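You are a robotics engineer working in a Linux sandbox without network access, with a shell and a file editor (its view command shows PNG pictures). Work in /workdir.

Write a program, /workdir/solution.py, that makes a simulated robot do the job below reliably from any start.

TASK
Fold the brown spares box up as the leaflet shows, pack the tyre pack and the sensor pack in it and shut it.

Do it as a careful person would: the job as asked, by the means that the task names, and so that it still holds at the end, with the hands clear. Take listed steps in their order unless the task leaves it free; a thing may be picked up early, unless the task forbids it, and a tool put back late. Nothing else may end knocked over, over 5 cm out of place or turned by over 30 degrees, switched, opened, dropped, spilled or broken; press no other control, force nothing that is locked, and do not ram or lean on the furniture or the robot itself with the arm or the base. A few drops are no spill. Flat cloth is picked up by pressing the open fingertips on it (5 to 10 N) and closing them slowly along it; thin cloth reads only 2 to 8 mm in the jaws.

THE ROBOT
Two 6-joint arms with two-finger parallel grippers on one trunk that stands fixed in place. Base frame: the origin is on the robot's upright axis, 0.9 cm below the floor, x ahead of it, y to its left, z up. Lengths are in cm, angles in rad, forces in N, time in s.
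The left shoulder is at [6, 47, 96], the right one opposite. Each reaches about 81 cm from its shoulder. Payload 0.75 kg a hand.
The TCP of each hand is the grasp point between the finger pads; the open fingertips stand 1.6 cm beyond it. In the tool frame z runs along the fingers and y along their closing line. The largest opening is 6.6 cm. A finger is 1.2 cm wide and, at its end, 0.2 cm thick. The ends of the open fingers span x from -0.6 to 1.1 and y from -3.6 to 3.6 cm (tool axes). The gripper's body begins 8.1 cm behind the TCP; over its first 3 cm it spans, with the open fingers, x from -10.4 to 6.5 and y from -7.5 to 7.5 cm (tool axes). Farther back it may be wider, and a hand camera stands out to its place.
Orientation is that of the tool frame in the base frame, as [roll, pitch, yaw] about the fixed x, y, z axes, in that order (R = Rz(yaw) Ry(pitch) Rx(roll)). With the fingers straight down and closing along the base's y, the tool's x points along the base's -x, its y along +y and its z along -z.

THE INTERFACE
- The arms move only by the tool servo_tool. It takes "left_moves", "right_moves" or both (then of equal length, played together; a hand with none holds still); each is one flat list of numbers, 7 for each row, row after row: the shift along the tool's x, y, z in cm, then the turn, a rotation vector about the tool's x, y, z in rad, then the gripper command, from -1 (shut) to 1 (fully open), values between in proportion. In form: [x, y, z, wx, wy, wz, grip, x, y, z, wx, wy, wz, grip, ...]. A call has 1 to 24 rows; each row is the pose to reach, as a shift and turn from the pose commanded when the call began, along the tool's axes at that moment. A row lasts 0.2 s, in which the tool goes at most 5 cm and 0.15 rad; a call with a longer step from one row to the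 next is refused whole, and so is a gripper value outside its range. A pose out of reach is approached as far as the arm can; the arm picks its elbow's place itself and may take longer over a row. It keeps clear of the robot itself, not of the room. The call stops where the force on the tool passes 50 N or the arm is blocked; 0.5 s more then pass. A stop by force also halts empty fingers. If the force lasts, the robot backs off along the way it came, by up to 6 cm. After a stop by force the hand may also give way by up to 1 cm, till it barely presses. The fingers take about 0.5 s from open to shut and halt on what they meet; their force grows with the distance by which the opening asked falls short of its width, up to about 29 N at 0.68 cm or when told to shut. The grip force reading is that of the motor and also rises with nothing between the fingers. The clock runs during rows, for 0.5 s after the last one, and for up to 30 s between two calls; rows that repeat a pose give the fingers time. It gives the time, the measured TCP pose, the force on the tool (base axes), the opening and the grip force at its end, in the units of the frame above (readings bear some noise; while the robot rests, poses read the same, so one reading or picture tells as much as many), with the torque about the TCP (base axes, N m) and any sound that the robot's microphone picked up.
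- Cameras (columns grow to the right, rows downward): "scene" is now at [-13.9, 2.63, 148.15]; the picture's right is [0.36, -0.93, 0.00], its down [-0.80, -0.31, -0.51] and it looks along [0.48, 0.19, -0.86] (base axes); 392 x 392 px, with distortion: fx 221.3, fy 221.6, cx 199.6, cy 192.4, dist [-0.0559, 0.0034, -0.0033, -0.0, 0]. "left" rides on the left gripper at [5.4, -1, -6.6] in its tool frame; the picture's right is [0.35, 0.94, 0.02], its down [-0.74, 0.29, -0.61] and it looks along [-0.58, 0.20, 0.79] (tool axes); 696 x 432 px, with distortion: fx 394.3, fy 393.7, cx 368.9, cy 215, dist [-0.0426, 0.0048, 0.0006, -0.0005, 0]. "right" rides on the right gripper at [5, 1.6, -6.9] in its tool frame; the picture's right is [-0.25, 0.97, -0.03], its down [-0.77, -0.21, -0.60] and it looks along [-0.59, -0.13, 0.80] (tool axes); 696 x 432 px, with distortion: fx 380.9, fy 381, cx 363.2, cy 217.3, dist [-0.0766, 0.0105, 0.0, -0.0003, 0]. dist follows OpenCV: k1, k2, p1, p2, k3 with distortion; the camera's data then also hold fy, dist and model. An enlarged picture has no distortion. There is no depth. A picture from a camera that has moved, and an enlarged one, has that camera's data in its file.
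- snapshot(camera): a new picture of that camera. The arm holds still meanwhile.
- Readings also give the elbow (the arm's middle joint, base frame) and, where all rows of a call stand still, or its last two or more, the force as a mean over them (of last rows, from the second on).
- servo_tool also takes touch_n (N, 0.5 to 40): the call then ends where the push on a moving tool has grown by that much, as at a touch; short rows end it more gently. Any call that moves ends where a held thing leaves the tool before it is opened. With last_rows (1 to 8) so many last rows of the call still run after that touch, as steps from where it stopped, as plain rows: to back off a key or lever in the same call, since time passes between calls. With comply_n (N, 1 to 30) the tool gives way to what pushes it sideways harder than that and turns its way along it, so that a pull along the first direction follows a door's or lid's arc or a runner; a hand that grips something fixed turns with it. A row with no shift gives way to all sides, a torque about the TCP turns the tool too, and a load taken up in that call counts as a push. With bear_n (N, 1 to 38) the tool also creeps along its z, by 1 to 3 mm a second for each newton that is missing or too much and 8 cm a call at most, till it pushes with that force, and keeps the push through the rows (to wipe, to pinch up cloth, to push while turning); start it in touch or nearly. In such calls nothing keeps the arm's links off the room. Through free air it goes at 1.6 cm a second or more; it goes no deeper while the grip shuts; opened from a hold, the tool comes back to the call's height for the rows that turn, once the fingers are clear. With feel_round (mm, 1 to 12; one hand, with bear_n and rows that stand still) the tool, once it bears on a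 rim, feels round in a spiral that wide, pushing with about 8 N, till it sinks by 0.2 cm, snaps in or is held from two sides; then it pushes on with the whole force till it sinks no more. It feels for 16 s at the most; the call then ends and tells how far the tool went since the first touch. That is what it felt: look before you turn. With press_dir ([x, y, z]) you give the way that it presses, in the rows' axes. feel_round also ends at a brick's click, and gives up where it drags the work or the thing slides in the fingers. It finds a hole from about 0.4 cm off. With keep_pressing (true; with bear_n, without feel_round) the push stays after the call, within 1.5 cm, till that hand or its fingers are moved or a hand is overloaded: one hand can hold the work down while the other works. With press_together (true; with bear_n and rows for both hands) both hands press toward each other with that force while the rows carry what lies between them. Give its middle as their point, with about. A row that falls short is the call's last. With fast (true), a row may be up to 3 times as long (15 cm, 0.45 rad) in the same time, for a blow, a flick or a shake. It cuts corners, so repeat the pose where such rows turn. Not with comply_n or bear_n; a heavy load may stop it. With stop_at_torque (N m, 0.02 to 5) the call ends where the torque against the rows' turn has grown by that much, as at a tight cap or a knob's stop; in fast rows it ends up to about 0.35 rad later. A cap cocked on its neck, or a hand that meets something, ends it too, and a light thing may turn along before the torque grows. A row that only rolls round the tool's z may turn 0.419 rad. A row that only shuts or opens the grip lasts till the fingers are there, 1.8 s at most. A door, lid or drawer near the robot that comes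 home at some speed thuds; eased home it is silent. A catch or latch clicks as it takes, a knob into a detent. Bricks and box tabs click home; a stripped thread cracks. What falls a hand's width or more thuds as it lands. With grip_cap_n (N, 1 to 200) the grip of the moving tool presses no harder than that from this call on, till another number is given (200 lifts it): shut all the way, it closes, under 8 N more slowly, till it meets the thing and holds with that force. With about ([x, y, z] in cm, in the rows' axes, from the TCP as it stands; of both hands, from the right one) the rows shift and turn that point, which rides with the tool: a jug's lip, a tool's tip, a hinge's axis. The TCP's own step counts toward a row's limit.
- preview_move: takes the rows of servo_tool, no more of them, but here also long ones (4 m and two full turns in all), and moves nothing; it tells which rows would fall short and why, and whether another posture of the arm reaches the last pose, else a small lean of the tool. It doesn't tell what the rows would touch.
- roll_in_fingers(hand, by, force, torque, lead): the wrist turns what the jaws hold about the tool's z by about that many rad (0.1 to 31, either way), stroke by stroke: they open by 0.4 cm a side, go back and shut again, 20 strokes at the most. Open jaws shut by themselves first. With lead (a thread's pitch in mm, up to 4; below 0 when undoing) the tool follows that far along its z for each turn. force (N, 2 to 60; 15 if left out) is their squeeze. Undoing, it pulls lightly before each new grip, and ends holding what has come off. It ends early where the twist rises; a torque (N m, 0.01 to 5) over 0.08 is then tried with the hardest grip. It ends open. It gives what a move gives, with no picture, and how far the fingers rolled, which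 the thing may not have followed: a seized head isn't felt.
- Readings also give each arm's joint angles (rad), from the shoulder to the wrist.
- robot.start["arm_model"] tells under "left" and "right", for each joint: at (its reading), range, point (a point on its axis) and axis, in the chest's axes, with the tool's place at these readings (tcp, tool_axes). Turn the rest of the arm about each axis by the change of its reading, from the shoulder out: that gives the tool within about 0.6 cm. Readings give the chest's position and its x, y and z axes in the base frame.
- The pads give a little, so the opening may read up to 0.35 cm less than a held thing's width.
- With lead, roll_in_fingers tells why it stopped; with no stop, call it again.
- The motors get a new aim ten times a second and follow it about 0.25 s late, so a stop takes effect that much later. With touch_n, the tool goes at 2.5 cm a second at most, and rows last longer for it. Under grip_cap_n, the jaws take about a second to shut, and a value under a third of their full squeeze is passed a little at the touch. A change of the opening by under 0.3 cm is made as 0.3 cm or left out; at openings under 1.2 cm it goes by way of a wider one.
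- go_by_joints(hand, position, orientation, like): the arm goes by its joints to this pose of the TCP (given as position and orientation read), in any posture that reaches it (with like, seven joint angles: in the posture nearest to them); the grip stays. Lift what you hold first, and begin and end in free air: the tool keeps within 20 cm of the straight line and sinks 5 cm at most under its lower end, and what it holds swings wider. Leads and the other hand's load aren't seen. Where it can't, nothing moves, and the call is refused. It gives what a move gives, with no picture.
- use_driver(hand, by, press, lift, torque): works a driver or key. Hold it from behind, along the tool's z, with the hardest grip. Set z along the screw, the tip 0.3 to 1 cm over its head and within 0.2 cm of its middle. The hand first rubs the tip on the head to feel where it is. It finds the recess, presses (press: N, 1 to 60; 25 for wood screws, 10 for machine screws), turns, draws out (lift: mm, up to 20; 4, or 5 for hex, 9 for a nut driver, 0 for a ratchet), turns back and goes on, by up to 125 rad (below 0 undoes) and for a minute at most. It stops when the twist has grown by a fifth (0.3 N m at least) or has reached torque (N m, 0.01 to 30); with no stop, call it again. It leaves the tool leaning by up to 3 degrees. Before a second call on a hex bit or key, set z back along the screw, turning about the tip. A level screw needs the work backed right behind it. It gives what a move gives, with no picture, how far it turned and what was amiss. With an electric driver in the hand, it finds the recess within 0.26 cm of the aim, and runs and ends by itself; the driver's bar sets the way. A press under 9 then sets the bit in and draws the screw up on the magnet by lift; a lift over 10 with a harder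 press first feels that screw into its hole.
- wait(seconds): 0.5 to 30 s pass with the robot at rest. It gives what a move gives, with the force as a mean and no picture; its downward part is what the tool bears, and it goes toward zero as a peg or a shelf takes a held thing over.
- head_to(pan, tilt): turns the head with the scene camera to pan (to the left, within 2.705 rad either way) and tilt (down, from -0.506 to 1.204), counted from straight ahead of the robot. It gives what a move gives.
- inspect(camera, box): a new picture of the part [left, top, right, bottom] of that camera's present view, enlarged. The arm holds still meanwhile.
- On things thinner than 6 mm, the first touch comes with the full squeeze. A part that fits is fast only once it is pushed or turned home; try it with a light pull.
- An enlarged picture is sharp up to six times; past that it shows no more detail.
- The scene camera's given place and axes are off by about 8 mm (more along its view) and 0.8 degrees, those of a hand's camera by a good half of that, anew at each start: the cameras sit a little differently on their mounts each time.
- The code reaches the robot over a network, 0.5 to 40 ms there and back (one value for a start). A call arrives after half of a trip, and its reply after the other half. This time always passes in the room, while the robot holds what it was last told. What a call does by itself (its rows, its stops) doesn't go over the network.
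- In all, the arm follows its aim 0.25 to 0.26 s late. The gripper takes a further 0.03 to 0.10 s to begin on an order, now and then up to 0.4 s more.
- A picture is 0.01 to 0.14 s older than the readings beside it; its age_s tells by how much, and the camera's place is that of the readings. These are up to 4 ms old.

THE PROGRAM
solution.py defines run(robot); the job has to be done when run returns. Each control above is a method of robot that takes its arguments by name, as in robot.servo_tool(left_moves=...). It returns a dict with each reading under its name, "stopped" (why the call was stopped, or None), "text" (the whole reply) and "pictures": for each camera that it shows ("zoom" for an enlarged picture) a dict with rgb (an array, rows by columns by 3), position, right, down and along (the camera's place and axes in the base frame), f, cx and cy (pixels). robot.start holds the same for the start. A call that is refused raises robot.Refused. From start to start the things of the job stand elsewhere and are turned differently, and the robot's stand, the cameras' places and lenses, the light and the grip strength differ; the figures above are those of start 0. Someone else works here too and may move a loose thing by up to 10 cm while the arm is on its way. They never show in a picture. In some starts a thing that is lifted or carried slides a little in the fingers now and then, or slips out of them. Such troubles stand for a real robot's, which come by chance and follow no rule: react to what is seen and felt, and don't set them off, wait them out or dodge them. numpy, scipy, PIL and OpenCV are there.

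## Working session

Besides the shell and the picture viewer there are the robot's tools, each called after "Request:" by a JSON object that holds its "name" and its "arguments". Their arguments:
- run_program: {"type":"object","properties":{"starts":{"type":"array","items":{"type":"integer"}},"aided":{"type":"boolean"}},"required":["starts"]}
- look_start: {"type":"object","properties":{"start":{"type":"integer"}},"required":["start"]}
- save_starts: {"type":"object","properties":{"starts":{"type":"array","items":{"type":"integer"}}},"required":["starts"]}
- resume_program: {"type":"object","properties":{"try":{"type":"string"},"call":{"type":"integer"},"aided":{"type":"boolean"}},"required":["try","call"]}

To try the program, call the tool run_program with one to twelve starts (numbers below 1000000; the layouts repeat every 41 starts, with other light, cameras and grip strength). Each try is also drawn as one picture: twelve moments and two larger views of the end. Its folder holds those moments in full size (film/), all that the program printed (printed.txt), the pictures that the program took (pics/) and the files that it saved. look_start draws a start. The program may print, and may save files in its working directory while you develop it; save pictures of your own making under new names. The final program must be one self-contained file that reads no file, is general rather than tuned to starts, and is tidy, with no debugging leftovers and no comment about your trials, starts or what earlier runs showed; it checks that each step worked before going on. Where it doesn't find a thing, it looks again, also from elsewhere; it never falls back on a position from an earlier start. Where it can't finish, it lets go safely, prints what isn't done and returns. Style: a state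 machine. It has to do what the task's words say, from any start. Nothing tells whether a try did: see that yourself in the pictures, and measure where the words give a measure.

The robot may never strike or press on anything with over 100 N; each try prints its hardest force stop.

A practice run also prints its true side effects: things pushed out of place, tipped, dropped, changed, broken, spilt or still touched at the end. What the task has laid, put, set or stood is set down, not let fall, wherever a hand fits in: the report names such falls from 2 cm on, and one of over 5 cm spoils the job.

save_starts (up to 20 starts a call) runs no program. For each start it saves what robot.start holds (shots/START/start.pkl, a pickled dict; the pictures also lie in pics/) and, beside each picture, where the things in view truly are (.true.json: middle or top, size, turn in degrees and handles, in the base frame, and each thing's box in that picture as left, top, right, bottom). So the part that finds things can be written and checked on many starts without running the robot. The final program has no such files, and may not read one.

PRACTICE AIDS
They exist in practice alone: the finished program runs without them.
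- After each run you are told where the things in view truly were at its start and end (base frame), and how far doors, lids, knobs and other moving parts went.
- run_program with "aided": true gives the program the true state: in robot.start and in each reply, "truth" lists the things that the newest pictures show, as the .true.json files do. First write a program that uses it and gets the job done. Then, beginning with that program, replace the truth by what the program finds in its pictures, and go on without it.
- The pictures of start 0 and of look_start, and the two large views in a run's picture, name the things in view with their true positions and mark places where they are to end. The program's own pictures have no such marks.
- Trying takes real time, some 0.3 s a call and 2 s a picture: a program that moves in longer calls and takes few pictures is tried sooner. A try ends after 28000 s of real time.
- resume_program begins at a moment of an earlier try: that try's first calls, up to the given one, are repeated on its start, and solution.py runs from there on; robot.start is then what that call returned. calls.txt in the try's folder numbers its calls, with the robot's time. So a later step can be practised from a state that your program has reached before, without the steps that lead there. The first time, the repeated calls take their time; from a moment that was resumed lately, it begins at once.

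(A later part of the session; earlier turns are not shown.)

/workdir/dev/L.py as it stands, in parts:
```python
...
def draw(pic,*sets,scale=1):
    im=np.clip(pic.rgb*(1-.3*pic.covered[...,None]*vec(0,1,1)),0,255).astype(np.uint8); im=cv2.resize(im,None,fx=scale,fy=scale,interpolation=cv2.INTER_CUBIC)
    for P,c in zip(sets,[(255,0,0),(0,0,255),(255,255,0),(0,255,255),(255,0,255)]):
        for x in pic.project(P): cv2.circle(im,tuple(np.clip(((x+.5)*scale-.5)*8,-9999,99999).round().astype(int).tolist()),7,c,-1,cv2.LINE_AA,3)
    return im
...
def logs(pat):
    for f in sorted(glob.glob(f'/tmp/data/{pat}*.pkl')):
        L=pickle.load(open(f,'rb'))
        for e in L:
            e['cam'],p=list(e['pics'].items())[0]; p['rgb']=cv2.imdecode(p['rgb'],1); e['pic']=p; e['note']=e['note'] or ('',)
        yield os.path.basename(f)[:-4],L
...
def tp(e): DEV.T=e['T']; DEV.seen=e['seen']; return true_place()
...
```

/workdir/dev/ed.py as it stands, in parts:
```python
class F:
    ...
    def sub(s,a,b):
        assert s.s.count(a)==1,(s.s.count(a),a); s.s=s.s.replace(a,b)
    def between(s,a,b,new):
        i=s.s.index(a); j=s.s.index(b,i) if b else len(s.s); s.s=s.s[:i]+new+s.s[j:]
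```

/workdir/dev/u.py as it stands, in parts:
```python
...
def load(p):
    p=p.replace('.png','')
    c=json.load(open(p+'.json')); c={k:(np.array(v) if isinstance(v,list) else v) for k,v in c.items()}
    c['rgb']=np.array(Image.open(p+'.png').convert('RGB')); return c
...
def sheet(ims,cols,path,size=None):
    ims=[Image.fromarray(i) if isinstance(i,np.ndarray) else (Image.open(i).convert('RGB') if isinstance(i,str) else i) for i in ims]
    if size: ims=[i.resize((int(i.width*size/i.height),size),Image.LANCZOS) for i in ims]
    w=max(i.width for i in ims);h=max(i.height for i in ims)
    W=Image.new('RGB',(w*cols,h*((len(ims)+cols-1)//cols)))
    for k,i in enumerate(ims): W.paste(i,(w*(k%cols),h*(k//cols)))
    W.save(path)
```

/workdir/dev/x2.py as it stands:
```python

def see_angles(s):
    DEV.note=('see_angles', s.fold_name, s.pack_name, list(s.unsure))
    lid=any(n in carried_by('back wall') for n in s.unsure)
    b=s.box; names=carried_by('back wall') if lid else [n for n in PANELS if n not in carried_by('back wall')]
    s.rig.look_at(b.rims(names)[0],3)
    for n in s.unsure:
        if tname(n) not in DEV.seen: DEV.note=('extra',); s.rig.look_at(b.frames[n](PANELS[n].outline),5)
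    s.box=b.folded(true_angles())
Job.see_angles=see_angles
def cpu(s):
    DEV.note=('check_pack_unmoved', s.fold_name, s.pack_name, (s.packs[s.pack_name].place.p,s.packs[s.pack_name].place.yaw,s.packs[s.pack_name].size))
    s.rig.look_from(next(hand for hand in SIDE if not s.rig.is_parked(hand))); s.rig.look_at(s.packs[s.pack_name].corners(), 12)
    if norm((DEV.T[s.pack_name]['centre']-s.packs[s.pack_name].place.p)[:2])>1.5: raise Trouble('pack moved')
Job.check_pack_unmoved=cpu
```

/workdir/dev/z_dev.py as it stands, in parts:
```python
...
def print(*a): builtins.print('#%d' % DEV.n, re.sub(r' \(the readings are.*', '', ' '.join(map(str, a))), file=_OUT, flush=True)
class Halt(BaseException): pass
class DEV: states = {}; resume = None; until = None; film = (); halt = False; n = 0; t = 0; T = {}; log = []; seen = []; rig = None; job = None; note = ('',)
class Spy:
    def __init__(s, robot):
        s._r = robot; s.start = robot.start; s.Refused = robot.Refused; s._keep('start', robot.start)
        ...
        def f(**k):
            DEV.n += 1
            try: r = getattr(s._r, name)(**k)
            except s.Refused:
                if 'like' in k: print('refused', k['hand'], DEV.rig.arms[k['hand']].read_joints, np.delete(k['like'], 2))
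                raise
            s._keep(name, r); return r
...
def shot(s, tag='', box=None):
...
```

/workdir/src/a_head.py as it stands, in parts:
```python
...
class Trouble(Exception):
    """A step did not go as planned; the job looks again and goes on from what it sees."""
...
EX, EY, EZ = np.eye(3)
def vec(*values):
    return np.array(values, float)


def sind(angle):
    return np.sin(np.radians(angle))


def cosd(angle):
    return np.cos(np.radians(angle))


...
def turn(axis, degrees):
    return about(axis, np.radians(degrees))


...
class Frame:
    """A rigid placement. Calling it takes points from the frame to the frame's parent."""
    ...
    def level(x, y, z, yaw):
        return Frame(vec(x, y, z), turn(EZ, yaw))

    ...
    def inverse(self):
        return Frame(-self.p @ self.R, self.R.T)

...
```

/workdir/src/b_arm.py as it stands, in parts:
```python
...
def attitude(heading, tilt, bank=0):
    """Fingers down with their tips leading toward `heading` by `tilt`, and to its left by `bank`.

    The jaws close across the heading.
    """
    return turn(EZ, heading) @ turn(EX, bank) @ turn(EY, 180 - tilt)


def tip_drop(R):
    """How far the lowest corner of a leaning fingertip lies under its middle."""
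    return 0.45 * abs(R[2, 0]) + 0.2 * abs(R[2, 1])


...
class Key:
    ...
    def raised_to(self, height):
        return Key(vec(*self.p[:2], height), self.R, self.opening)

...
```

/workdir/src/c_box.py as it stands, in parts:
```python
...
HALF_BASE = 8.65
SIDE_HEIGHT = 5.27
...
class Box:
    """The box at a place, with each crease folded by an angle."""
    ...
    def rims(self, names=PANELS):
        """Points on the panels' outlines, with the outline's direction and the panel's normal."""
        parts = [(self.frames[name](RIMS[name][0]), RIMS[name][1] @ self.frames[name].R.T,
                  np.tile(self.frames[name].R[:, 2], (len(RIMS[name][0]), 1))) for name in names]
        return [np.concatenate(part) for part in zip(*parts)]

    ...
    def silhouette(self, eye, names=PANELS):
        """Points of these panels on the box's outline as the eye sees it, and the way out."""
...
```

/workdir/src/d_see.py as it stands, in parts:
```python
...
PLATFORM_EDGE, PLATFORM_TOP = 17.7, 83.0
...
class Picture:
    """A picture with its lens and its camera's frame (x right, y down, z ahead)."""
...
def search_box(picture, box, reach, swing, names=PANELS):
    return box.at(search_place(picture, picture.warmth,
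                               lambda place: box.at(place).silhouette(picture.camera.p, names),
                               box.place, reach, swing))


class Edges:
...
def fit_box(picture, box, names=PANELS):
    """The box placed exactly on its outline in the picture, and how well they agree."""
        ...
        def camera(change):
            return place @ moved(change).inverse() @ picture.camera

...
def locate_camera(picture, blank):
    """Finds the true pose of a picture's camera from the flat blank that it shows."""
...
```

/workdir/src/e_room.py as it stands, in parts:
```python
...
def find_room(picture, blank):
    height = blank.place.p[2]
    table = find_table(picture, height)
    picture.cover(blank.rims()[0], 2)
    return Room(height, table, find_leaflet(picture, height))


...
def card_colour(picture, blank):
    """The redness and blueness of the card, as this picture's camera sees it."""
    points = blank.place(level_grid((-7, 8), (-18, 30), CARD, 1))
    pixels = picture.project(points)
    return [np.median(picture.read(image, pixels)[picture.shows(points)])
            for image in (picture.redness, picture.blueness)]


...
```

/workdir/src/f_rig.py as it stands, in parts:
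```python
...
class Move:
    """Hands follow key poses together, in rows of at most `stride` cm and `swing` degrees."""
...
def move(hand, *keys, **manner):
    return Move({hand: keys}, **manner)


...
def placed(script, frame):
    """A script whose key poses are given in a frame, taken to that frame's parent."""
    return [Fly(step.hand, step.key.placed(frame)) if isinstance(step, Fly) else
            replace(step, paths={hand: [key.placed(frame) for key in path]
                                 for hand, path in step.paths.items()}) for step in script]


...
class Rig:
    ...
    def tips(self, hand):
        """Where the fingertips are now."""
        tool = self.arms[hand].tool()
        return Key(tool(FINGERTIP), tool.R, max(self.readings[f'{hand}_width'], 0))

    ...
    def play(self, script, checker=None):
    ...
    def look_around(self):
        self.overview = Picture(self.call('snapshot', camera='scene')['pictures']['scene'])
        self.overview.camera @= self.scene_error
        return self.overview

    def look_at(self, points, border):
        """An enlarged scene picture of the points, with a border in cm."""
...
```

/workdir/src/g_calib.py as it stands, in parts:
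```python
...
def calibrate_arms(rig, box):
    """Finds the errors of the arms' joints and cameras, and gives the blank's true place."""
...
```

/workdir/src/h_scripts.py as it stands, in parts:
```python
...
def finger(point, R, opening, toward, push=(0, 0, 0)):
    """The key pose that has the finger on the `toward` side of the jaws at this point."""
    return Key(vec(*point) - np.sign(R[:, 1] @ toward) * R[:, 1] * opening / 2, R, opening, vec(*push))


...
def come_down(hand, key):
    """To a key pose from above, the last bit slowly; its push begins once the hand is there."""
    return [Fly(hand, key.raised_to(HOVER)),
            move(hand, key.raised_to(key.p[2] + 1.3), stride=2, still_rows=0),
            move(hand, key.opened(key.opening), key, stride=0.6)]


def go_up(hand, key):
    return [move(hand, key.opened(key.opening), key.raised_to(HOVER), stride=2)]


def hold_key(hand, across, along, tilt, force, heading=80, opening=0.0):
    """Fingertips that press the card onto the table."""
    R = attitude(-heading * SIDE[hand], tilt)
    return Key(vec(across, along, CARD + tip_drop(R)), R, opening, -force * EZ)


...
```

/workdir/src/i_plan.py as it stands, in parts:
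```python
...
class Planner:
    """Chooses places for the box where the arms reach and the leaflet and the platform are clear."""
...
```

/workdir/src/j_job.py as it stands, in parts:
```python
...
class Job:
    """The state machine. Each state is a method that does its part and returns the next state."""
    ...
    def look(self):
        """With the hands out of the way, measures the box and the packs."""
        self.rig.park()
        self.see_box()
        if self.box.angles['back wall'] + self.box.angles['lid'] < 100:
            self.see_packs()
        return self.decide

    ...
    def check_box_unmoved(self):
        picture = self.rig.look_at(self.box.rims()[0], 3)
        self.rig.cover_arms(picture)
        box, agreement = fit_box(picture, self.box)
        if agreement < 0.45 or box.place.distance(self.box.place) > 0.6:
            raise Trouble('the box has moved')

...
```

```bash
cd /workdir && cat > /tmp/t.py <<'E'
import sys; sys.path.insert(0,'/workdir/dev')
from L import *
ims=[]
for name,Lg in logs('068_start[34]'):
    for e in Lg[:3]:
        p=Picture(e['pic']); h=PLATFORM_TOP-9
        b=search_box(p,Box(Frame.level(42,12,h,0)),32,50); f,a=fit_box(p,b)
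        print(name,b.place.p,b.place.yaw,f.place.p,f.place.yaw,a,tp(e).p)
    ims.append(draw(p,f.silhouette(p.camera.p)[0][::2],scale=2))
sheet(ims,2,'/tmp/a.png')
E
python3 /tmp/t.py
```

```text
068_start3 [44.  4. 74.] -10.0 [43.56  3.61 74.  ] -10.691339683980308 0.47115384615384615 [42.1   2.9  74.88]
068_start3 [43.6  4.  74. ] -10.0 [43.11  3.68 74.  ] -10.53181869408547 0.49759615384615385 [42.1   2.9  74.88]
068_start3 [44.4  4.  74. ] -10.0 [43.84  3.48 74.  ] -10.522384902768277 0.46875 [42.1   2.9  74.88]
068_start4 [44.   5.2 74. ] 16.0 [43.31  5.94 74.  ] 15.400814968840347 0.5346062052505967 [43.3   7.8  73.92]
068_start4 [44.4  4.8 74. ] 16.0 [43.66  5.97 74.  ] 15.412732987814476 0.5202863961813843 [43.3   7.8  73.92]
068_start4 [44.   5.2 74. ] 16.0 [43.11  5.83 74.  ] 15.429175370517292 0.5717703349282297 [43.3   7.8  73.92]
```

View /tmp/a.png

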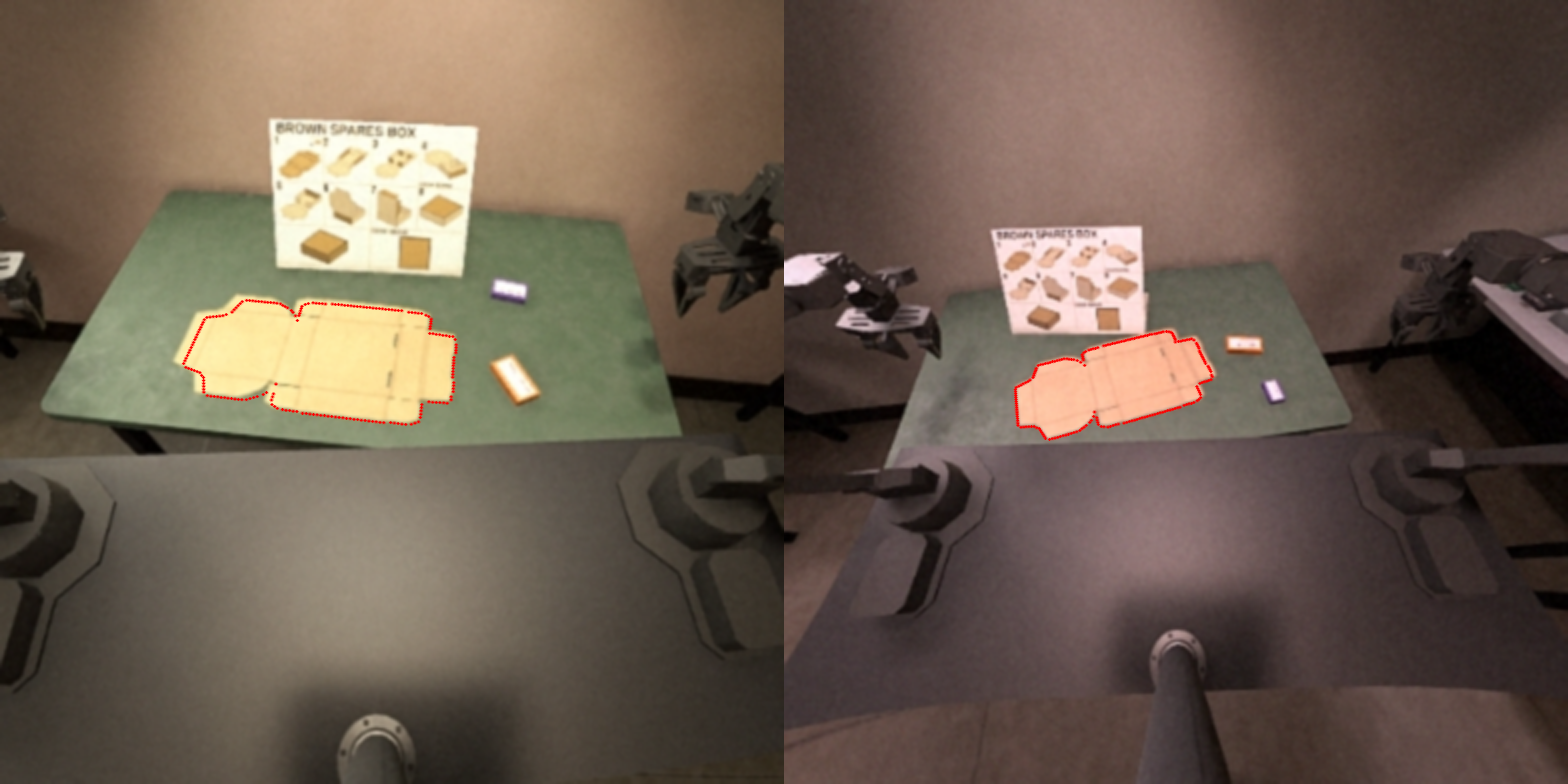

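```bash
cd /workdir && cat dev/ed.py && python3 - <<'E'
import sys; sys.path.insert(0,'dev')
from ed import F
with F('j') as f:
    f.between('''        blank = search_box(rig.look_around(), Box(Frame.level(42''','''    def look(self):''','''        blank = search_box(rig.look_around(), Box(Frame.level(42, 12, height, 0)), reach=32, swing=50)
        self.tie_scene_to(fit_box(rig.overview, blank)[0])
        return self.calibrate

    def calibrate(self):
        """Ties the arms and all three cameras to the blank, which also tells the table's height."""
        blank = calibrate_arms(self.rig, self.box)
        self.check_box_unmoved()
        self.tie_scene_to(blank)
        self.planner = Planner(self.rig.room)
        return self.look

''')
    f.sub('''    def see_box(self):''','''    def tie_scene_to(self, blank):
        """Corrects the scene camera so that it shows the flat blank at this place."""
        rig = self.rig
        picture = rig.look_at(self.box.rims()[0] if self.box else blank.rims()[0], 5)
        given = picture.camera
        if locate_camera(picture, blank)[0] < 0.6:
            raise Trouble('the blank is not clear in the picture')
        rig.scene_error @= given.inverse() @ picture.camera
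        rig.card_colours['scene'] = card_colour(picture, blank)
        self.box, rig.room = blank, find_room(rig.look_around(), blank)

    def see_box(self):''')
    f.sub("self.box.rims()[0] if self.box else blank.rims()[0], 5)","blank.rims()[0], 5)")
E
grep -n "def look(self)" -B22 src/j_job.py | head -60; dev/rs 068_start1 140 "DEV.halt=True; DEV.until=lambda s:s.tries[s.fold_name]>0; DEV.film=['far side']; DEV.rows=2; DEV.below=5" x2.py
```

```text
class F:
    def __init__(s,n):
        import glob; s.p=(glob.glob(f'/workdir/src/{n}_*.py') or [f'/workdir/dev/{n}'])[0]; s.s=open(s.p).read()
    def __enter__(s): return s
    def __exit__(s,t,*a):
        if t is None: open(s.p,'w').write(s.s)
    def sub(s,a,b):
        assert s.s.count(a)==1,(s.s.count(a),a); s.s=s.s.replace(a,b)
    def between(s,a,b,new):
        i=s.s.index(a); j=s.s.index(b,i) if b else len(s.s); s.s=s.s[:i]+new+s.s[j:]
98-        return self.planner.area_for(self.fold_name, way_between(self.box.place, self.goal, 5))
99-
100-    # -- states
101-
102-    def survey(self):
103-        """Finds the blank, the table and the leaflet, to a few cm."""
104-        rig, height = self.rig, PLATFORM_TOP - 9
105-        rig.park()
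106-        self.pan = (0.1, 0.3, -0.05)[self.tries['survey'] - 1]
107-        rig.call('head_to', pan=self.pan, tilt=HEAD_TILT)
108-        blank = search_box(rig.look_around(), Box(Frame.level(42, 12, height, 0)), reach=32, swing=50)
109-        self.tie_scene_to(fit_box(rig.overview, blank)[0])
110-        return self.calibrate
111-
112-    def calibrate(self):
113-        """Ties the arms and all three cameras to the blank, which also tells the table's height."""
114-        blank = calibrate_arms(self.rig, self.box)
115-        self.check_box_unmoved()
116-        self.tie_scene_to(blank)
117-        self.planner = Planner(self.rig.room)
118-        return self.look
119-
120:    def look(self):
/workdir/runs/068_start1
```

Request:
{"name": "resume_program", "arguments": {"try": "068_start1", "call": 140, "aided": true}}

```text
start 1: the program ran to its end; ended at 238 s after 107 calls; force stops 0; side effects: none; picture: runs/069_start1/film.png
truly, at the start (base frame, cm): brown spares box middle [46.5, 9.9, 74.0], turned -9.0 degrees; tyre pack middle [38.0, -14.6, 74.7], turned -71.0 degrees; brown spares box inside top [46.6, 10.0, 74.1], turned -9.0 degrees; sensor pack middle [33.5, -27.1, 74.7], turned -150.0 degrees; brown spares box inner wall middle [43.9, -7.2, 74.0], turned to -0.0 degrees (shut 90.0, open 0.0); brown spares box wall top middle [44.3, -4.3, 74.0], turned to -0.0 degrees (shut 90.0, open 0.0); brown spares box front wall middle [44.8, -1.3, 74.0], turned to -0.0 degrees (shut 90.0, open 0.0); brown spares box left front ear middle [33.6, 0.5, 74.0], turned to -0.0 degrees (shut 90.0, open 0.0); brown spares box right front ear middle [56.0, -3.0, 74.0], turned to -0.0 degrees (shut 90.0, open 0.0); brown spares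 box left side middle [35.4, 11.6, 74.0], turned to 0.0 degrees (shut 90.0, open 0.0); brown spares box left back ear middle [37.1, 22.7, 74.0], turned to 0.0 degrees (shut 90.0, open 0.0); brown spares box right side middle [57.7, 8.1, 74.0], turned to -0.0 degrees (shut 90.0, open 0.0); brown spares box back wall middle [48.3, 21.0, 74.0], turned to -0.0 degrees (shut 90.0, open 0.0); brown spares box left lid wing middle [39.9, 33.6, 74.0], turned to 0.0 degrees (shut 90.0, open 0.0)
truly, at the end (base frame, cm): brown spares box middle [40.1, -3.4, 74.0], turned -10.0 degrees; tyre pack middle [47.8, -33.8, 74.7], turned -71.0 degrees; brown spares box inside top [40.1, -3.3, 74.1], turned -10.0 degrees; sensor pack middle [33.7, -31.0, 74.7], turned -154.0 degrees; brown spares box lid flap middle [45.5, 28.6, 74.0], turned to 0.0 degrees (shut 90.0, open 0.0); brown spares box left lid wing middle [33.7, 20.4, 74.0], turned to 0.0 degrees (shut 90.0, open 0.0); brown spares box inner wall middle [37.2, -20.4, 74.0], turned to -0.0 degrees (shut 90.0, open 0.0); brown spares box wall top middle [37.7, -17.5, 74.0], turned to 0.1 degrees (shut 90.0, open 0.0); brown spares box lid middle [43.8, 18.4, 74.0], turned to 0.0 degrees (shut 90.0, open 0.0); brown spares box front wall middle [38.2, -14.6, 74.0], turned to 0.0 degrees (shut 90.0, open 0.0)
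truly, parts that move: brown spares box inner wall turns from 90 (shut) to 0 (open) degrees: -0 at the start, -0 to -0 on the way, -0 at the end; brown spares box wall top turns from 90 (shut) to 0 (open) degrees: -0 at the start, -0 to 0.1 on the way, 0.1 at the end; brown spares box front wall turns from 90 (shut) to 0 (open) degrees: -0 at the start, -0 to -0 on the way, 0 at the end; brown spares box left front ear turns from 90 (shut) to 0 (open) degrees: -0 at the start, -0 to -0 on the way, 0 at the end; brown spares box right front ear turns from 90 (shut) to 0 (open) degrees: -0 at the start, -0 to -0 on the way, 0 at the end; brown spares box left side turns from 90 (shut) to 0 (open) degrees: 0 at the start, 0 to 0 on the way, 0 at the end; brown spares box left back ear turns from 90 (shut) to 0 (open) degrees: 0 at the start, 0 to 0 on the way, 0 at the end; brown spares box right side turns from 90 (shut) to 0 (open) degrees: -0 at the start, -0 to 3.9 on the way, 0 at the end
```

```bash
cd /workdir && dev/o 1 50
```

```text
== 069_start1
#144 at 40.9 -3.3 -7 > far side
#148     l d[-0.1 -0.3  1.9] F[0 0 4]
#150     l d[-0.1 -0.3  0.3] F[-4  5  4]
#152     l d[-0.1 -0.3  0.7] F[-8  7  4]
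#154     l d[-0.3 -0.3  0.1] F[ 7 -7  7]
#156     l d[-0.2 -0.3  0.1] F[ 9 -8 17]
#158     l d[-0.3 -0.3  0.1] F[ 4 -4 21]
#163     r d[-0.3  0.1  1.9] F[1 2 3]
#165     r d[-0.2  0.2  0.1] F[-11  -9   5]
#167     r d[-0.1  0.2  0.8] F[-10  -8   4]
#169     r d[-0.1  0.3  0.4] F[-11  -8   5]
#171     r d[-0.2  0.2  0.1] F[3 0 6]
#173     l d[-0.3 -0.2  0.1] F[-7  0 19] r d[ 0.  0. -0.] F[11  1  8]
#175     moved[-0.  -0.  -0.8] l d[-0.1 -0.1  0.1] F[-9 -1 16] r d[-0.2 -0.   0.1] F[21  6  1]
#177     l d[ 0.  -0.1  0.2] F[-5 -4 17] r d[-0.2 -0.   0.1] F[18  3  1]
#179     fS=4 moved[-0.5  0.1 -2. ] l d[0.2 0.2 0.1] F[-9  0 17] r d[ 1.6 -0.2 -3.9] F[15  1 -8]
#181     fS=0 l d[0.3 0.3 0.1] F[-8  0 16] r d[-2.9  2.7 -3.4] F[10 12 -8]
#183     l d[0.4 0.3 0.1] F[-1 -3 18] r d[-2.8  2.4 -2.7] F[11 11 -7]
#185     l d[0.4 0.3 0.1] F[-3 -3 19] r d[-3.1  2.  -2. ] F[12 11 -5]
#187     moved[-0.4  0.4 -2.3] l d[0.4 0.3 0.1] F[ 0 -4 20] r d[-3.2  1.7 -1.4] F[11 11 -6]
#189     l d[0.4 0.3 0.1] F[-4  1 19] r d[-3.3  1.5 -1.4] F[11 12 -6]
#191     l d[0.4 0.4 0. ] F[ 5 -7 22] r d[-2.1  0.4  4.2] F[-11  -9   3]
#193     l d[0.4 0.4 0.1] F[-1  1 26] r d[-0.1  0.2  4.8] F[-12  -9   3]
#195     l d[0.4 0.4 0.1] F[-1  1 26] r d[-0.1  0.1  3.1] F[-9 -7  3]
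#197     l d[0.4 0.4 0.1] F[-1  0 25] r d[-0.   0.1  1.4] F[-11  -7   4]
#199     l d[0.4 0.4 0.1] F[-1  1 26] r d[ 0.1 -0.   0.4] F[-11  -9   3]
#201     l d[0.4 0.3 0.1] F[-9  5 23] r d[ 6.6  0.8 -1.2] F[13 10 -6]
#203     l d[0.3 0.4 0.1] F[-9  5 24] r d[ 6.2  0.8 -0.1] F[12  9 -8]
#205     l d[0.3 0.4 0.1] F[-9  5 23] r d[5.2 0.9 0.8] F[12 10 -5]
#207     l d[0.3 0.4 0.1] F[-9  5 23] r d[4.  0.9 1.3] F[12  9 -6]
#209     l d[0.3 0.4 0.1] F[-9  4 23] r d[2.7 0.8 1.4] F[10  9 -6]
#211     l d[0.3 0.4 0.1] F[-9  6 24] r d[1.7 0.6 1.4] F[10 10 -6]
#213     l d[0.4 0.3 0.1] F[-8  6 25] r d[0.6 0.6 1. ] F[10  8 -6]
#215     l d[0.4 0.4 0.1] F[-1  2 26] r d[-0.2  0.3  0.7] F[10  9 -6]
#217     l d[0.5 0.4 0.1] F[-6  4 24] r d[-1.7  0.3 -0.3] F[ 8  7 -4]
#219     l d[0.4 0.3 0.1] F[-6  5 23] r d[-1.9  0.1 -1. ] F[2 1 3]
#221     l d[0.4 0.3 0.1] F[-5  5 25] r d[-1.9  0.1 -1. ] F[3 1 4]
#224     r d[-6.8  0.3 -7.2] F[-1 -1 -6]
#226     r d[-4.6  0.6 -5.6] F[-9 -9  2]
#228     r d[-1.4  0.1 -6. ] F[-10  -8   4]
#234     l d[ 0.4  0.3 -9.4] F[2 0 5]
#236     l d[ 0.1 -0.1 -9.3] F[ 1 -2 -4]
#238     l d[-0.3  0.1 -5.8] F[ 9 -7 -7]
#247 at 40.4 -2.9 -9 > far side
#247 sim 238 real 94 cpu 8
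```

```bash
cd /workdir && dev/rs 068_start5 79 "DEV.halt=True; DEV.until=lambda s:s.tries['clear']>0; DEV.film=['clear']; DEV.rows=3; DEV.below=4; DEV.view=[[-14,-52,0],[14,-22,5]]" x2.py
```

```text
/workdir/runs/068_start5
```

Request:
{"name": "resume_program", "arguments": {"try": "068_start5", "call": 79, "aided": true}}

```text
start 5: the program ran to its end; ended at 118 s after 40 calls; force stops 0; side effects: none; picture: runs/070_start5/film.png
truly, at the start (base frame, cm): brown spares box middle [38.3, 27.9, 74.4], turned 14.0 degrees; tyre pack middle [55.2, -0.5, 75.1], turned -55.0 degrees; brown spares box inside top [38.2, 28.1, 74.6], turned 14.0 degrees; sensor pack middle [48.1, -4.3, 75.1], turned 80.0 degrees; brown spares box back wall middle [35.5, 38.9, 74.4], turned to -0.0 degrees (shut 90.0, open 0.0); brown spares box right back ear middle [46.5, 41.6, 74.4], turned to 0.0 degrees (shut 90.0, open 0.0); brown spares box right side middle [49.2, 30.6, 74.4], turned to -0.0 degrees (shut 90.0, open 0.0); brown spares box lid middle [32.9, 49.4, 74.4], turned to 0.0 degrees (shut 90.0, open 0.0); brown spares box right lid wing middle [42.8, 52.2, 74.4], turned to 0.0 degrees (shut 90.0, open 0.0); brown spares box left back ear middle [24.6, 36.1, 74.4], turned to 0.0 degrees (shut 90.0, open 0.0); brown spares box left side middle [27.3, 25.2, 74.4], turned to -0.0 degrees (shut 90.0, open 0.0); brown spares box inner wall middle [42.4, 11.2, 74.4], turned to -0.0 degrees (shut 90.0, open 0.0); brown spares box left lid wing middle [22.9, 47.3, 74.4], turned to 0.0 degrees (shut 90.0, open 0.0); brown spares box left front ear middle [30.0, 14.3, 74.4], turned to -0.0 degrees (shut 90.0, open 0.0); brown spares box front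 wall middle [41.0, 16.9, 74.4], turned to -0.0 degrees (shut 90.0, open 0.0); brown spares box wall top middle [41.7, 14.0, 74.4], turned to -0.0 degrees (shut 90.0, open 0.0)
truly, at the end (base frame, cm): brown spares box middle [38.3, 27.9, 74.4], turned 14.0 degrees; tyre pack middle [55.2, -0.5, 75.1], turned -55.0 degrees; brown spares box inside top [38.2, 28.1, 74.6], turned 14.0 degrees; sensor pack middle [51.9, -9.8, 75.1], turned 82.0 degrees; brown spares box lid middle [32.9, 49.4, 74.4], turned to 0.0 degrees (shut 90.0, open 0.0); brown spares box left lid wing middle [22.9, 47.3, 74.4], turned to 0.0 degrees (shut 90.0, open 0.0); brown spares box lid flap middle [30.5, 59.4, 74.4], turned to 0.0 degrees (shut 90.0, open 0.0); brown spares box back wall middle [35.5, 38.9, 74.4], turned to -0.0 degrees (shut 90.0, open 0.0); brown spares box right lid wing middle [42.8, 52.2, 74.4], turned to 0.0 degrees (shut 90.0, open 0.0); brown spares box left back ear middle [24.6, 36.1, 74.4], turned to 0.0 degrees (shut 90.0, open 0.0); brown spares box right back ear middle [46.5, 41.6, 74.4], turned to 0.0 degrees (shut 90.0, open 0.0); brown spares box left side middle [27.3, 25.2, 74.4], turned to -0.0 degrees (shut 90.0, open 0.0); brown spares box right side middle [49.2, 30.6, 74.4], turned to -0.0 degrees (shut 90.0, open 0.0); brown spares box front wall middle [41.0, 16.9, 74.4], turned to -0.0 degrees (shut 90.0, open 0.0); brown spares box left front ear middle [30.0, 14.3, 74.4], turned to -0.0 degrees (shut 90.0, open 0.0); brown spares box right front ear middle [51.9, 19.7, 74.4], turned to -0.0 degrees (shut 90.0, open 0.0)
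truly, parts that move: brown spares box back wall turns from 90 (shut) to 0 (open) degrees: -0 at the start, -0 to -0 on the way, -0 at the end; brown spares box right back ear turns from 90 (shut) to 0 (open) degrees: 0 at the start, 0 to 0 on the way, 0 at the end; brown spares box right side turns from 90 (shut) to 0 (open) degrees: -0 at the start, -0 to -0 on the way, -0 at the end; brown spares box lid turns from 90 (shut) to 0 (open) degrees: 0 at the start, 0 to 0 on the way, 0 at the end; brown spares box right lid wing turns from 90 (shut) to 0 (open) degrees: 0 at the start, 0 to 0 on the way, 0 at the end; brown spares box left back ear turns from 90 (shut) to 0 (open) degrees: 0 at the start, 0 to 0 on the way, 0 at the end; brown spares box left side turns from 90 (shut) to 0 (open) degrees: -0 at the start, -0 to -0 on the way, -0 at the end; brown spares box inner wall turns from 90 (shut) to 0 (open) degrees: -0 at the start, -0 to -0 on the way, -0 at the end
```

```bash
cd /workdir && dev/o 1 50; dev/f 070 5 300 ::2; python3 - <<'E'
import sys; sys.path.insert(0,'/workdir/dev')
import pickle,numpy as np
R=pickle.load(open('/workdir/dev/rooms.pkl','rb'))
for k in list(R)[:8] if isinstance(R,dict) else range(8):
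    r=R[k]; print(k,[np.round(x).astype(int).tolist() for x in r if isinstance(x,np.ndarray) and x.ndim==2 and x.shape[1]==2])
E
```

```text
== 070_start5
#83 at 37.8 27.8 14 > clear s[48. -4.]
#90     r d[-0.1  0.5  0.3] F[1 2 4]
#92     r d[-0.2  0.5  0.2] F[0 0 5]
#94     r d[-0.4  0.3 -0.3] F[-1  0  6]
#96     r d[-6.3 18.9 -0.4] F[12 11 -1]
#98     r d[-5.5 16.4 -0.4] F[13 10  1]
#100     r d[-4.5 13.9 -0.4] F[13  9  0]
#102     r d[-3.7 10.9 -0.3] F[11  7 -1]
#104     r d[-2.8  7.3 -0.7] F[13  4 -3]
#106     r d[-1.9  4.7 -0.5] F[-13  -3   0]
#108     r d[-1.4  2.1 -0.8] F[-15  -2   3]
#110     r d[-0.6 -0.5 -0.8] F[-16  -3   3]
#112     r d[-0.3 -1.3 -0.7] F[-17  -2   3]
#119 > clear s[ 51. -10.]
#119 sim 117 real 32 cpu 7
6
0 [[[89, -25], [88, 55], [83, 90], [81, 92], [36, 88], [24, 72], [24, 2], [25, -19], [28, -29], [30, -32], [47, -31]]]
1 [[[89, -52], [90, -2], [86, 52], [75, 66], [28, 66], [26, 64], [24, 47], [24, -50], [26, -52], [39, -52]]]
2 [[[30, -38], [71, -27], [90, -12], [65, 90], [63, 91], [25, 83], [23, 81], [23, -27], [26, -36]]]
3 [[[80, 55], [42, 63], [36, 62], [30, 42], [24, -2], [24, -54], [74, -62], [81, -62], [88, -26], [90, 42]]]
4 [[[82, -44], [90, -38], [90, 10], [84, 52], [72, 70], [63, 71], [25, 68], [23, 66], [23, -25], [26, -48], [28, -50]]]
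5 [[[76, 94], [30, 88], [23, 76], [23, 0], [26, -20], [28, -28], [32, -32], [50, -30], [77, -24], [78, -23], [80, 78], [78, 92]]]
6 [[[82, -36], [90, -30], [88, 54], [82, 78], [80, 81], [30, 78], [27, 76], [24, 70], [24, -39], [25, -40], [44, -40]]]
7 [[[83, -38], [84, -35], [77, 76], [30, 76], [24, 74], [24, -42], [41, -42]]]
```

View /tmp/a.png

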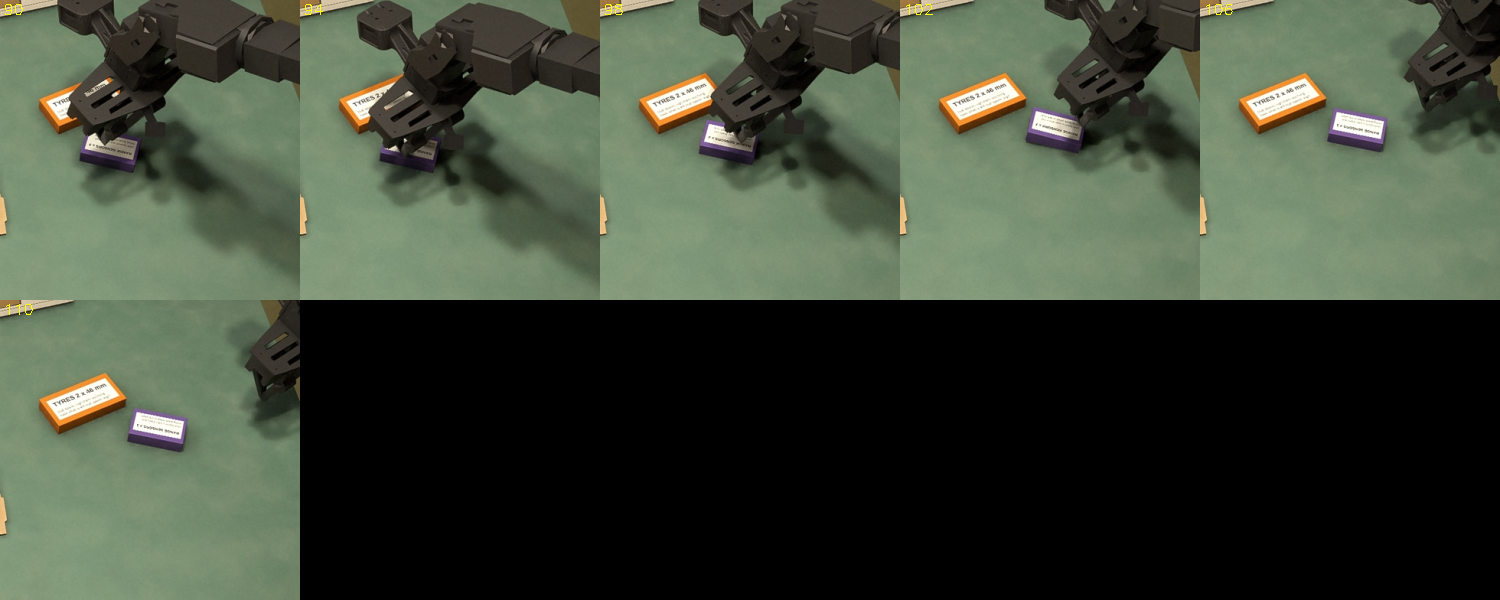

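```bash
cd /workdir && cat > dev/x3.py <<'E'

def _exp(s):
    print('at', s.box.place.p, s.box.place.yaw); DEV.state='exp'; DEV.exp(s); raise Halt
_exp.__name__='decide'; Job.decide=_exp
def P(s,*steps):
    s.rig.play(placed(steps,s.box.place),s)
def D(s,h):
    return ((s.rig.tips(h).p - s.rig.arms[h].key.p) @ s.box.place.R).round(2)
E
cat > /tmp/e.py <<'E'
def exp(s):
    def at(sgn,h,out,up,inward=0,lift=0,roll=0,tilt=33,lean=5):
        R=turn(EY,-sgn*roll)@attitude(-h*90,tilt,-sgn*h*lean)
        return finger((sgn*(HALF_BASE+out),0,up+tip_drop(R)),R,6.6,sgn*EX,(-sgn*inward,0,lift))
    W=SIDE_HEIGHT; r=partial(at,1,-1); l=partial(at,-1,1,lean=10)
    P(s,*come_down('left',l(W+.35,0,0,-14)),*come_down('right',r(W+.5,0,0,-6)))
    print(D(s,'left'),D(s,'right'))
    F=20
    P(s,Move({'right':[r(W,0,F*k,-6) for k in (.3,.6,1)],'left':[l(W+.1,0,F*k*.8,-14) for k in (.3,.6,1)]})); shot(s.rig,'lr')
    for a in (3,6,9,12,15,19,24,30,36,42):
        P(s,move('right',r(W*cosd(a),W*sind(a),F*cosd(a),-3-F*sind(a)*.8,roll=a*.8+3))); shot(s.rig,'r')
        if D(s,'right')[0]<-1.5: break
DEV.exp=exp; DEV.view=[[2,-9,0],[18,9,5]]
E
dev/rs 068_start1 140 "$(cat /tmp/e.py)" x2.py x3.py
```

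```text
/workdir/runs/068_start1
```

Request:
{"name": "resume_program", "arguments": {"try": "068_start1", "call": 140, "aided": true}}

```text
start 1: the program ran to its end; ended at 507 s after 211 calls; force stops 0; side effects: none; picture: runs/071_start1/film.png
truly, at the start (base frame, cm): brown spares box middle [46.5, 9.9, 74.0], turned -9.0 degrees; tyre pack middle [38.0, -14.6, 74.7], turned -71.0 degrees; brown spares box inside top [46.6, 10.0, 74.1], turned -9.0 degrees; sensor pack middle [33.5, -27.1, 74.7], turned -150.0 degrees; brown spares box inner wall middle [43.9, -7.2, 74.0], turned to -0.0 degrees (shut 90.0, open 0.0); brown spares box wall top middle [44.3, -4.3, 74.0], turned to -0.0 degrees (shut 90.0, open 0.0); brown spares box front wall middle [44.8, -1.3, 74.0], turned to -0.0 degrees (shut 90.0, open 0.0); brown spares box left front ear middle [33.6, 0.5, 74.0], turned to -0.0 degrees (shut 90.0, open 0.0); brown spares box right front ear middle [56.0, -3.0, 74.0], turned to -0.0 degrees (shut 90.0, open 0.0); brown spares box left side middle [35.4, 11.6, 74.0], turned to 0.0 degrees (shut 90.0, open 0.0); brown spares box left back ear middle [37.1, 22.7, 74.0], turned to 0.0 degrees (shut 90.0, open 0.0); brown spares box right side middle [57.7, 8.1, 74.0], turned to -0.0 degrees (shut 90.0, open 0.0); brown spares box back wall middle [48.3, 21.0, 74.0], turned to -0.0 degrees (shut 90.0, open 0.0); brown spares box left lid wing middle [39.9, 33.6, 74.0], turned to 0.0 degrees (shut 90.0, open 0.0)
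truly, at the end (base frame, cm): brown spares box middle [37.3, 0.7, 74.0], turned -26.0 degrees; tyre pack middle [47.8, -33.8, 74.7], turned -71.0 degrees; brown spares box inside top [37.4, 0.8, 74.1], turned -26.0 degrees; sensor pack middle [33.7, -31.0, 74.7], turned -154.0 degrees; brown spares box left lid wing middle [38.0, 25.4, 74.0], turned to 0.1 degrees (shut 90.0, open 0.0); brown spares box lid flap middle [51.6, 29.8, 74.0], turned to 0.1 degrees (shut 90.0, open 0.0); brown spares box lid middle [47.1, 20.5, 74.0], turned to 0.0 degrees (shut 90.0, open 0.0); brown spares box left back ear middle [32.1, 15.7, 74.0], turned to 0.4 degrees (shut 90.0, open 0.0); brown spares box inner wall middle [29.8, -14.8, 74.0], turned to 0.0 degrees (shut 90.0, open 0.0)
truly, parts that move: brown spares box inner wall turns from 90 (shut) to 0 (open) degrees: -0 at the start, -0 to -0 on the way, 0 at the end; brown spares box wall top turns from 90 (shut) to 0 (open) degrees: -0 at the start, -0 to 0.1 on the way, 0.1 at the end; brown spares box front wall turns from 90 (shut) to 0 (open) degrees: -0 at the start, -0 to 0.1 on the way, -0 at the end; brown spares box left front ear turns from 90 (shut) to 0 (open) degrees: -0 at the start, -0 to 1.3 on the way, 0.4 at the end; brown spares box right front ear turns from 90 (shut) to 0 (open) degrees: -0 at the start, -0 to -0 on the way, 0 at the end; brown spares box left side turns from 90 (shut) to 0 (open) degrees: 0 at the start, 0 to 0.4 on the way, 0.3 at the end; brown spares box left back ear turns from 90 (shut) to 0 (open) degrees: 0 at the start, -0.1 to 0.5 on the way, 0.4 at the end; brown spares box right side turns from 90 (shut) to 0 (open) degrees: -0 at the start, -0.1 to 0.6 on the way,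 0.1 at the end
```

```bash
cd /workdir && dev/o 1 50; dev/f 071 4 392 ::3
```

```text
== 071_start1
#144 at [40.94 -3.31 73.82] -6.539174736088698
#150 [-0.13 -0.03  0.14] [-0.39  0.19  0.11]
#151 decide: stopped in row 5 (right hand): the arm was blocked (hand on something outside); the commanded pose is now the measured one
#158 at [40.32 -3.37 73.82] -6.827539012874122
#164 [-0.11 -0.21  0.18] [-0.22  0.17  0.04]
#165 decide: stopped in row 5 (right hand): the arm was blocked (hand on something outside); the commanded pose is now the measured one
#172 at [39.95 -3.5  73.82] -7.095097824424931
#178 [-0.13 -0.03  0.19] [-0.18  0.09  0.05]
#179 decide: stopped in row 5 (right hand): the arm was blocked (hand on something outside); the commanded pose is now the measured one
#186 at [39.48 -3.55 73.82] -7.337492573719818
#192 [-0.03 -0.05  0.14] [-0.26  0.26  0.07]
#193 decide: stopped in row 5 (right hand): the arm was blocked (hand on something outside); the commanded pose is now the measured one
#200 at [38.84 -3.63 73.82] -7.7706950148616425
#206 [-0.63  0.3  -0.79] [-0.26  0.27  0.06]
#207 decide: stopped in row 5 (right hand): the arm was blocked (hand on something outside); the commanded pose is now the measured one
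#214 at [38.7  -3.58 73.82] -9.252578885912634
#220 [-0.67  0.34 -0.72] [-0.29  0.18  0.09]
#221 decide: stopped in row 5 (right hand): the arm was blocked (hand on something outside); the commanded pose is now the measured one
#228 at [38.62 -3.1  73.82] -10.681280088726869
#234 [-0.43  0.31 -0.71] [-0.32  0.03  0.07]
#235 decide: stopped in row 5 (right hand): the arm was blocked (hand on something outside); the commanded pose is now the measured one
#242 at [38.38 -2.98 73.82] -11.938499770207908
#248 [-0.47  0.51 -0.82] [-0.28  0.12  0.09]
#249 decide: stopped in row 5 (right hand): the arm was blocked (hand on something outside); the commanded pose is now the measured one
#256 at [38.48 -2.68 73.82] -13.813750608714418
#262 [-0.52  0.52 -0.87] [-0.28  0.03  0.07]
#263 decide: stopped in row 5 (right hand): the arm was blocked (hand on something outside); the commanded pose is now the measured one
#270 at [38.56 -2.05 73.82] -15.893517338947538
#276 [-0.55  0.3  -0.84] [-0.15 -0.01  0.12]
#277 decide: stopped in row 5 (right hand): the arm was blocked (hand on something outside); the commanded pose is now the measured one
#284 at [38.46 -1.43 73.82] -16.97143947795907
#290 [-0.57  0.33 -0.78] [-0.24  0.03  0.08]
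#291 decide: stopped in row 5 (right hand): the arm was blocked (hand on something outside); the commanded pose is now the measured one
#298 at [38.32 -0.77 73.82] -19.00664630215526
#304 [-0.46  0.29 -0.79] [-0.26  0.04  0.07]
#305 decide: stopped in row 5 (right hand): the arm was blocked (hand on something outside); the commanded pose is now the measured one
#312 at [38.21 -0.34 73.82] -20.16187331623716
#318 [-0.57  0.31 -0.83] [-0.22  0.04  0.11]
#319 decide: stopped in row 5 (right hand): the arm was blocked (hand on something outside); the commanded pose is now the measured one
#326 at [38.11  0.21 73.82] -21.877821277597405
#332 [-0.38  0.32 -0.84] [-0.3  -0.01  0.05]
#333 decide: stopped in row 5 (right hand): the arm was blocked (hand on something outside); the commanded pose is now the measured one
#340 at [37.95  0.64 73.82] -23.46647147536111
#346 [-0.68  0.36 -0.76] [-0.19  0.15  0.07]
#347 decide: stopped in row 5 (right hand): the arm was blocked (hand on something outside); the commanded pose is now the measured one
#351 Stopped, because "recover" was tried too often. Not done: far side, near side, near back ear, far back ear, near front ear, far front ear, front wall, wall top, roll, lock, near wing, far wing, flap, lid, back wall,
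#351 sim 507 real 321 cpu 10Traceback (most recent call last):
  File "/workdir/dev/f", line 11, in <module>
    sheet(ims,int(a[1] or 5),'/tmp/a.png'); print(len(ims))
    ~~~~~^^^^^^^^^^^^^^^^^^^^^^^^^^^^^^^^^
  File "/workdir/dev/u.py", line 23, in sheet
    w=max(i.width for i in ims);h=max(i.height for i in ims)
ValueError: max() iterable argument is empty
```

View /tmp/a.png

```text
The path /tmp/a.png does not exist. Please provide a valid path.
```

```bash
cd /workdir && echo "DEV.halt=True" >> dev/x3.py && cat > /tmp/e.py <<'E'
def exp(s):
  for sg in (1,-1):
    s.look()
    def at(inner,opening,roll=0,push=(0,0,0),up=0,tilt=33 if sg>0 else 20):
        R=attitude(-90,tilt); k=finger((sg*(inner-HALF_BASE),9.8,up+tip_drop(R)-.15),R,opening,-sg*EX,vec(*push)*(sg,1,1))
        return k.placed(Frame(vec(sg*HALF_BASE,0,.15),turn(EY,-sg*roll)))
    hold=hold_key('right',0,-4,32,21)
    dn=(0,0,-9)
    P(s,*come_down('right',hold),*come_down('left',at(8,6.4,0,dn,.3))); print(D(s,'left'))
    P(s,move('left',at(8,6.4,0,(3,0,-9),.3),at(9.3,6.4,0,(3,0,-9)),stride=.15)); print(D(s,'left')); shot(s.rig,'l')
    sh=lambda *a:replace(at(8.97,4.76,*a),opening=0)
    P(s,move('left',at(8.97,5.8,0,dn),at(8.97,5.2,0,dn),sh(0,dn),still_rows=3)); print(D(s,'left'),s.rig.tips('left').opening); shot(s.rig,'l')
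    for a in (8,16,25,35,45):
        P(s,move('left',sh(a,(0,0,-2)),swing=3)); shot(s.rig,'l'); print(s.rig.tips('left').opening)
    k=at(8.4,6.4,45)
    P(s,move('left',k,k,k,replace(k,p=k.p-4*k.R[:,2]),at(5,6.4,0).raised_to(10)),*go_up('right',hold)); shot(s.rig,'l')
DEV.exp=exp; DEV.view=[[-16,0,0],[16,16,5]]
E
dev/rs 068_start1 140 "$(cat /tmp/e.py)" x2.py x3.py
```

```text
/workdir/runs/068_start1
```

Request:
{"name": "resume_program", "arguments": {"try": "068_start1", "call": 140, "aided": true}}

```text
start 1: the program ran to its end; ended at 231 s after 58 calls; force stops 0; side effects: none; picture: runs/072_start1/film.png
truly, at the start (base frame, cm): brown spares box middle [46.5, 9.9, 74.0], turned -9.0 degrees; tyre pack middle [38.0, -14.6, 74.7], turned -71.0 degrees; brown spares box inside top [46.6, 10.0, 74.1], turned -9.0 degrees; sensor pack middle [33.5, -27.1, 74.7], turned -150.0 degrees; brown spares box inner wall middle [43.9, -7.2, 74.0], turned to -0.0 degrees (shut 90.0, open 0.0); brown spares box wall top middle [44.3, -4.3, 74.0], turned to -0.0 degrees (shut 90.0, open 0.0); brown spares box front wall middle [44.8, -1.3, 74.0], turned to -0.0 degrees (shut 90.0, open 0.0); brown spares box left front ear middle [33.6, 0.5, 74.0], turned to -0.0 degrees (shut 90.0, open 0.0); brown spares box right front ear middle [56.0, -3.0, 74.0], turned to -0.0 degrees (shut 90.0, open 0.0); brown spares box left side middle [35.4, 11.6, 74.0], turned to 0.0 degrees (shut 90.0, open 0.0); brown spares box left back ear middle [37.1, 22.7, 74.0], turned to 0.0 degrees (shut 90.0, open 0.0); brown spares box right side middle [57.7, 8.1, 74.0], turned to -0.0 degrees (shut 90.0, open 0.0); brown spares box back wall middle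 [48.3, 21.0, 74.0], turned to -0.0 degrees (shut 90.0, open 0.0); brown spares box left lid wing middle [39.9, 33.6, 74.0], turned to 0.0 degrees (shut 90.0, open 0.0)
truly, at the end (base frame, cm): brown spares box middle [40.4, -3.8, 74.0], turned -5.0 degrees; tyre pack middle [47.8, -33.8, 74.7], turned -71.0 degrees; brown spares box inside top [40.4, -3.7, 74.1], turned -5.0 degrees; sensor pack middle [33.7, -31.0, 74.7], turned -154.0 degrees; brown spares box left back ear middle [30.2, 8.4, 74.8], turned to 0.7 degrees (shut 90.0, open 0.0); brown spares box front wall middle [39.4, -15.1, 74.0], turned to 0.0 degrees (shut 90.0, open 0.0); brown spares box back wall middle [41.4, 7.5, 74.0], turned to -0.0 degrees (shut 90.0, open 0.0); brown spares box wall top middle [39.1, -18.1, 74.0], turned to 0.1 degrees (shut 90.0, open 0.0); brown spares box left side middle [29.2, -2.8, 74.7], turned to 16.5 degrees (shut 90.0, open 0.0); brown spares box left front ear middle [28.3, -14.1, 74.7], turned to 0.0 degrees (shut 90.0, open 0.0); brown spares box right side middle [51.6, -4.8, 74.6], turned to 14.1 degrees (shut 90.0, open 0.0); brown spares box left lid wing middle [32.1, 19.5, 74.0], turned to 0.1 degrees (shut 90.0, open 0.0); brown spares box inner wall middle [38.9, -21.0, 74.0], turned to -0.0 degrees (shut 90.0, open 0.0); brown spares box right front ear middle [50.6, -16.0, 74.6], turned to 0.0 degrees (shut 90.0, open 0.0); brown spares box lid middle [42.3, 18.2, 74.0], turned to -0.0 degrees (shut 90.0, open 0.0); brown spares box right back ear middle [52.5, 6.4, 74.6], turned to 0.5 degrees (shut 90.0, open 0.0)
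truly, parts that move: brown spares box inner wall turns from 90 (shut) to 0 (open) degrees: -0 at the start, -0 to -0 on the way, -0 at the end; brown spares box wall top turns from 90 (shut) to 0 (open) degrees: -0 at the start, -0 to 0.1 on the way, 0.1 at the end; brown spares box front wall turns from 90 (shut) to 0 (open) degrees: -0 at the start, -0 to -0 on the way, 0 at the end; brown spares box left front ear turns from 90 (shut) to 0 (open) degrees: -0 at the start, -0 to -0 on the way, 0 at the end; brown spares box right front ear turns from 90 (shut) to 0 (open) degrees: -0 at the start, -0 to -0 on the way, 0 at the end; brown spares box left side turns from 90 (shut) to 0 (open) degrees: 0 at the start, 0 to 43 on the way, 16.5 at the end; brown spares box left back ear turns from 90 (shut) to 0 (open) degrees: 0 at the start, -0.5 to 2.6 on the way, 0.7 at the end; brown spares box right side turns from 90 (shut) to 0 (open) degrees: -0 at the start, -0 to 37.5 on the way, 14.1 at the end
```

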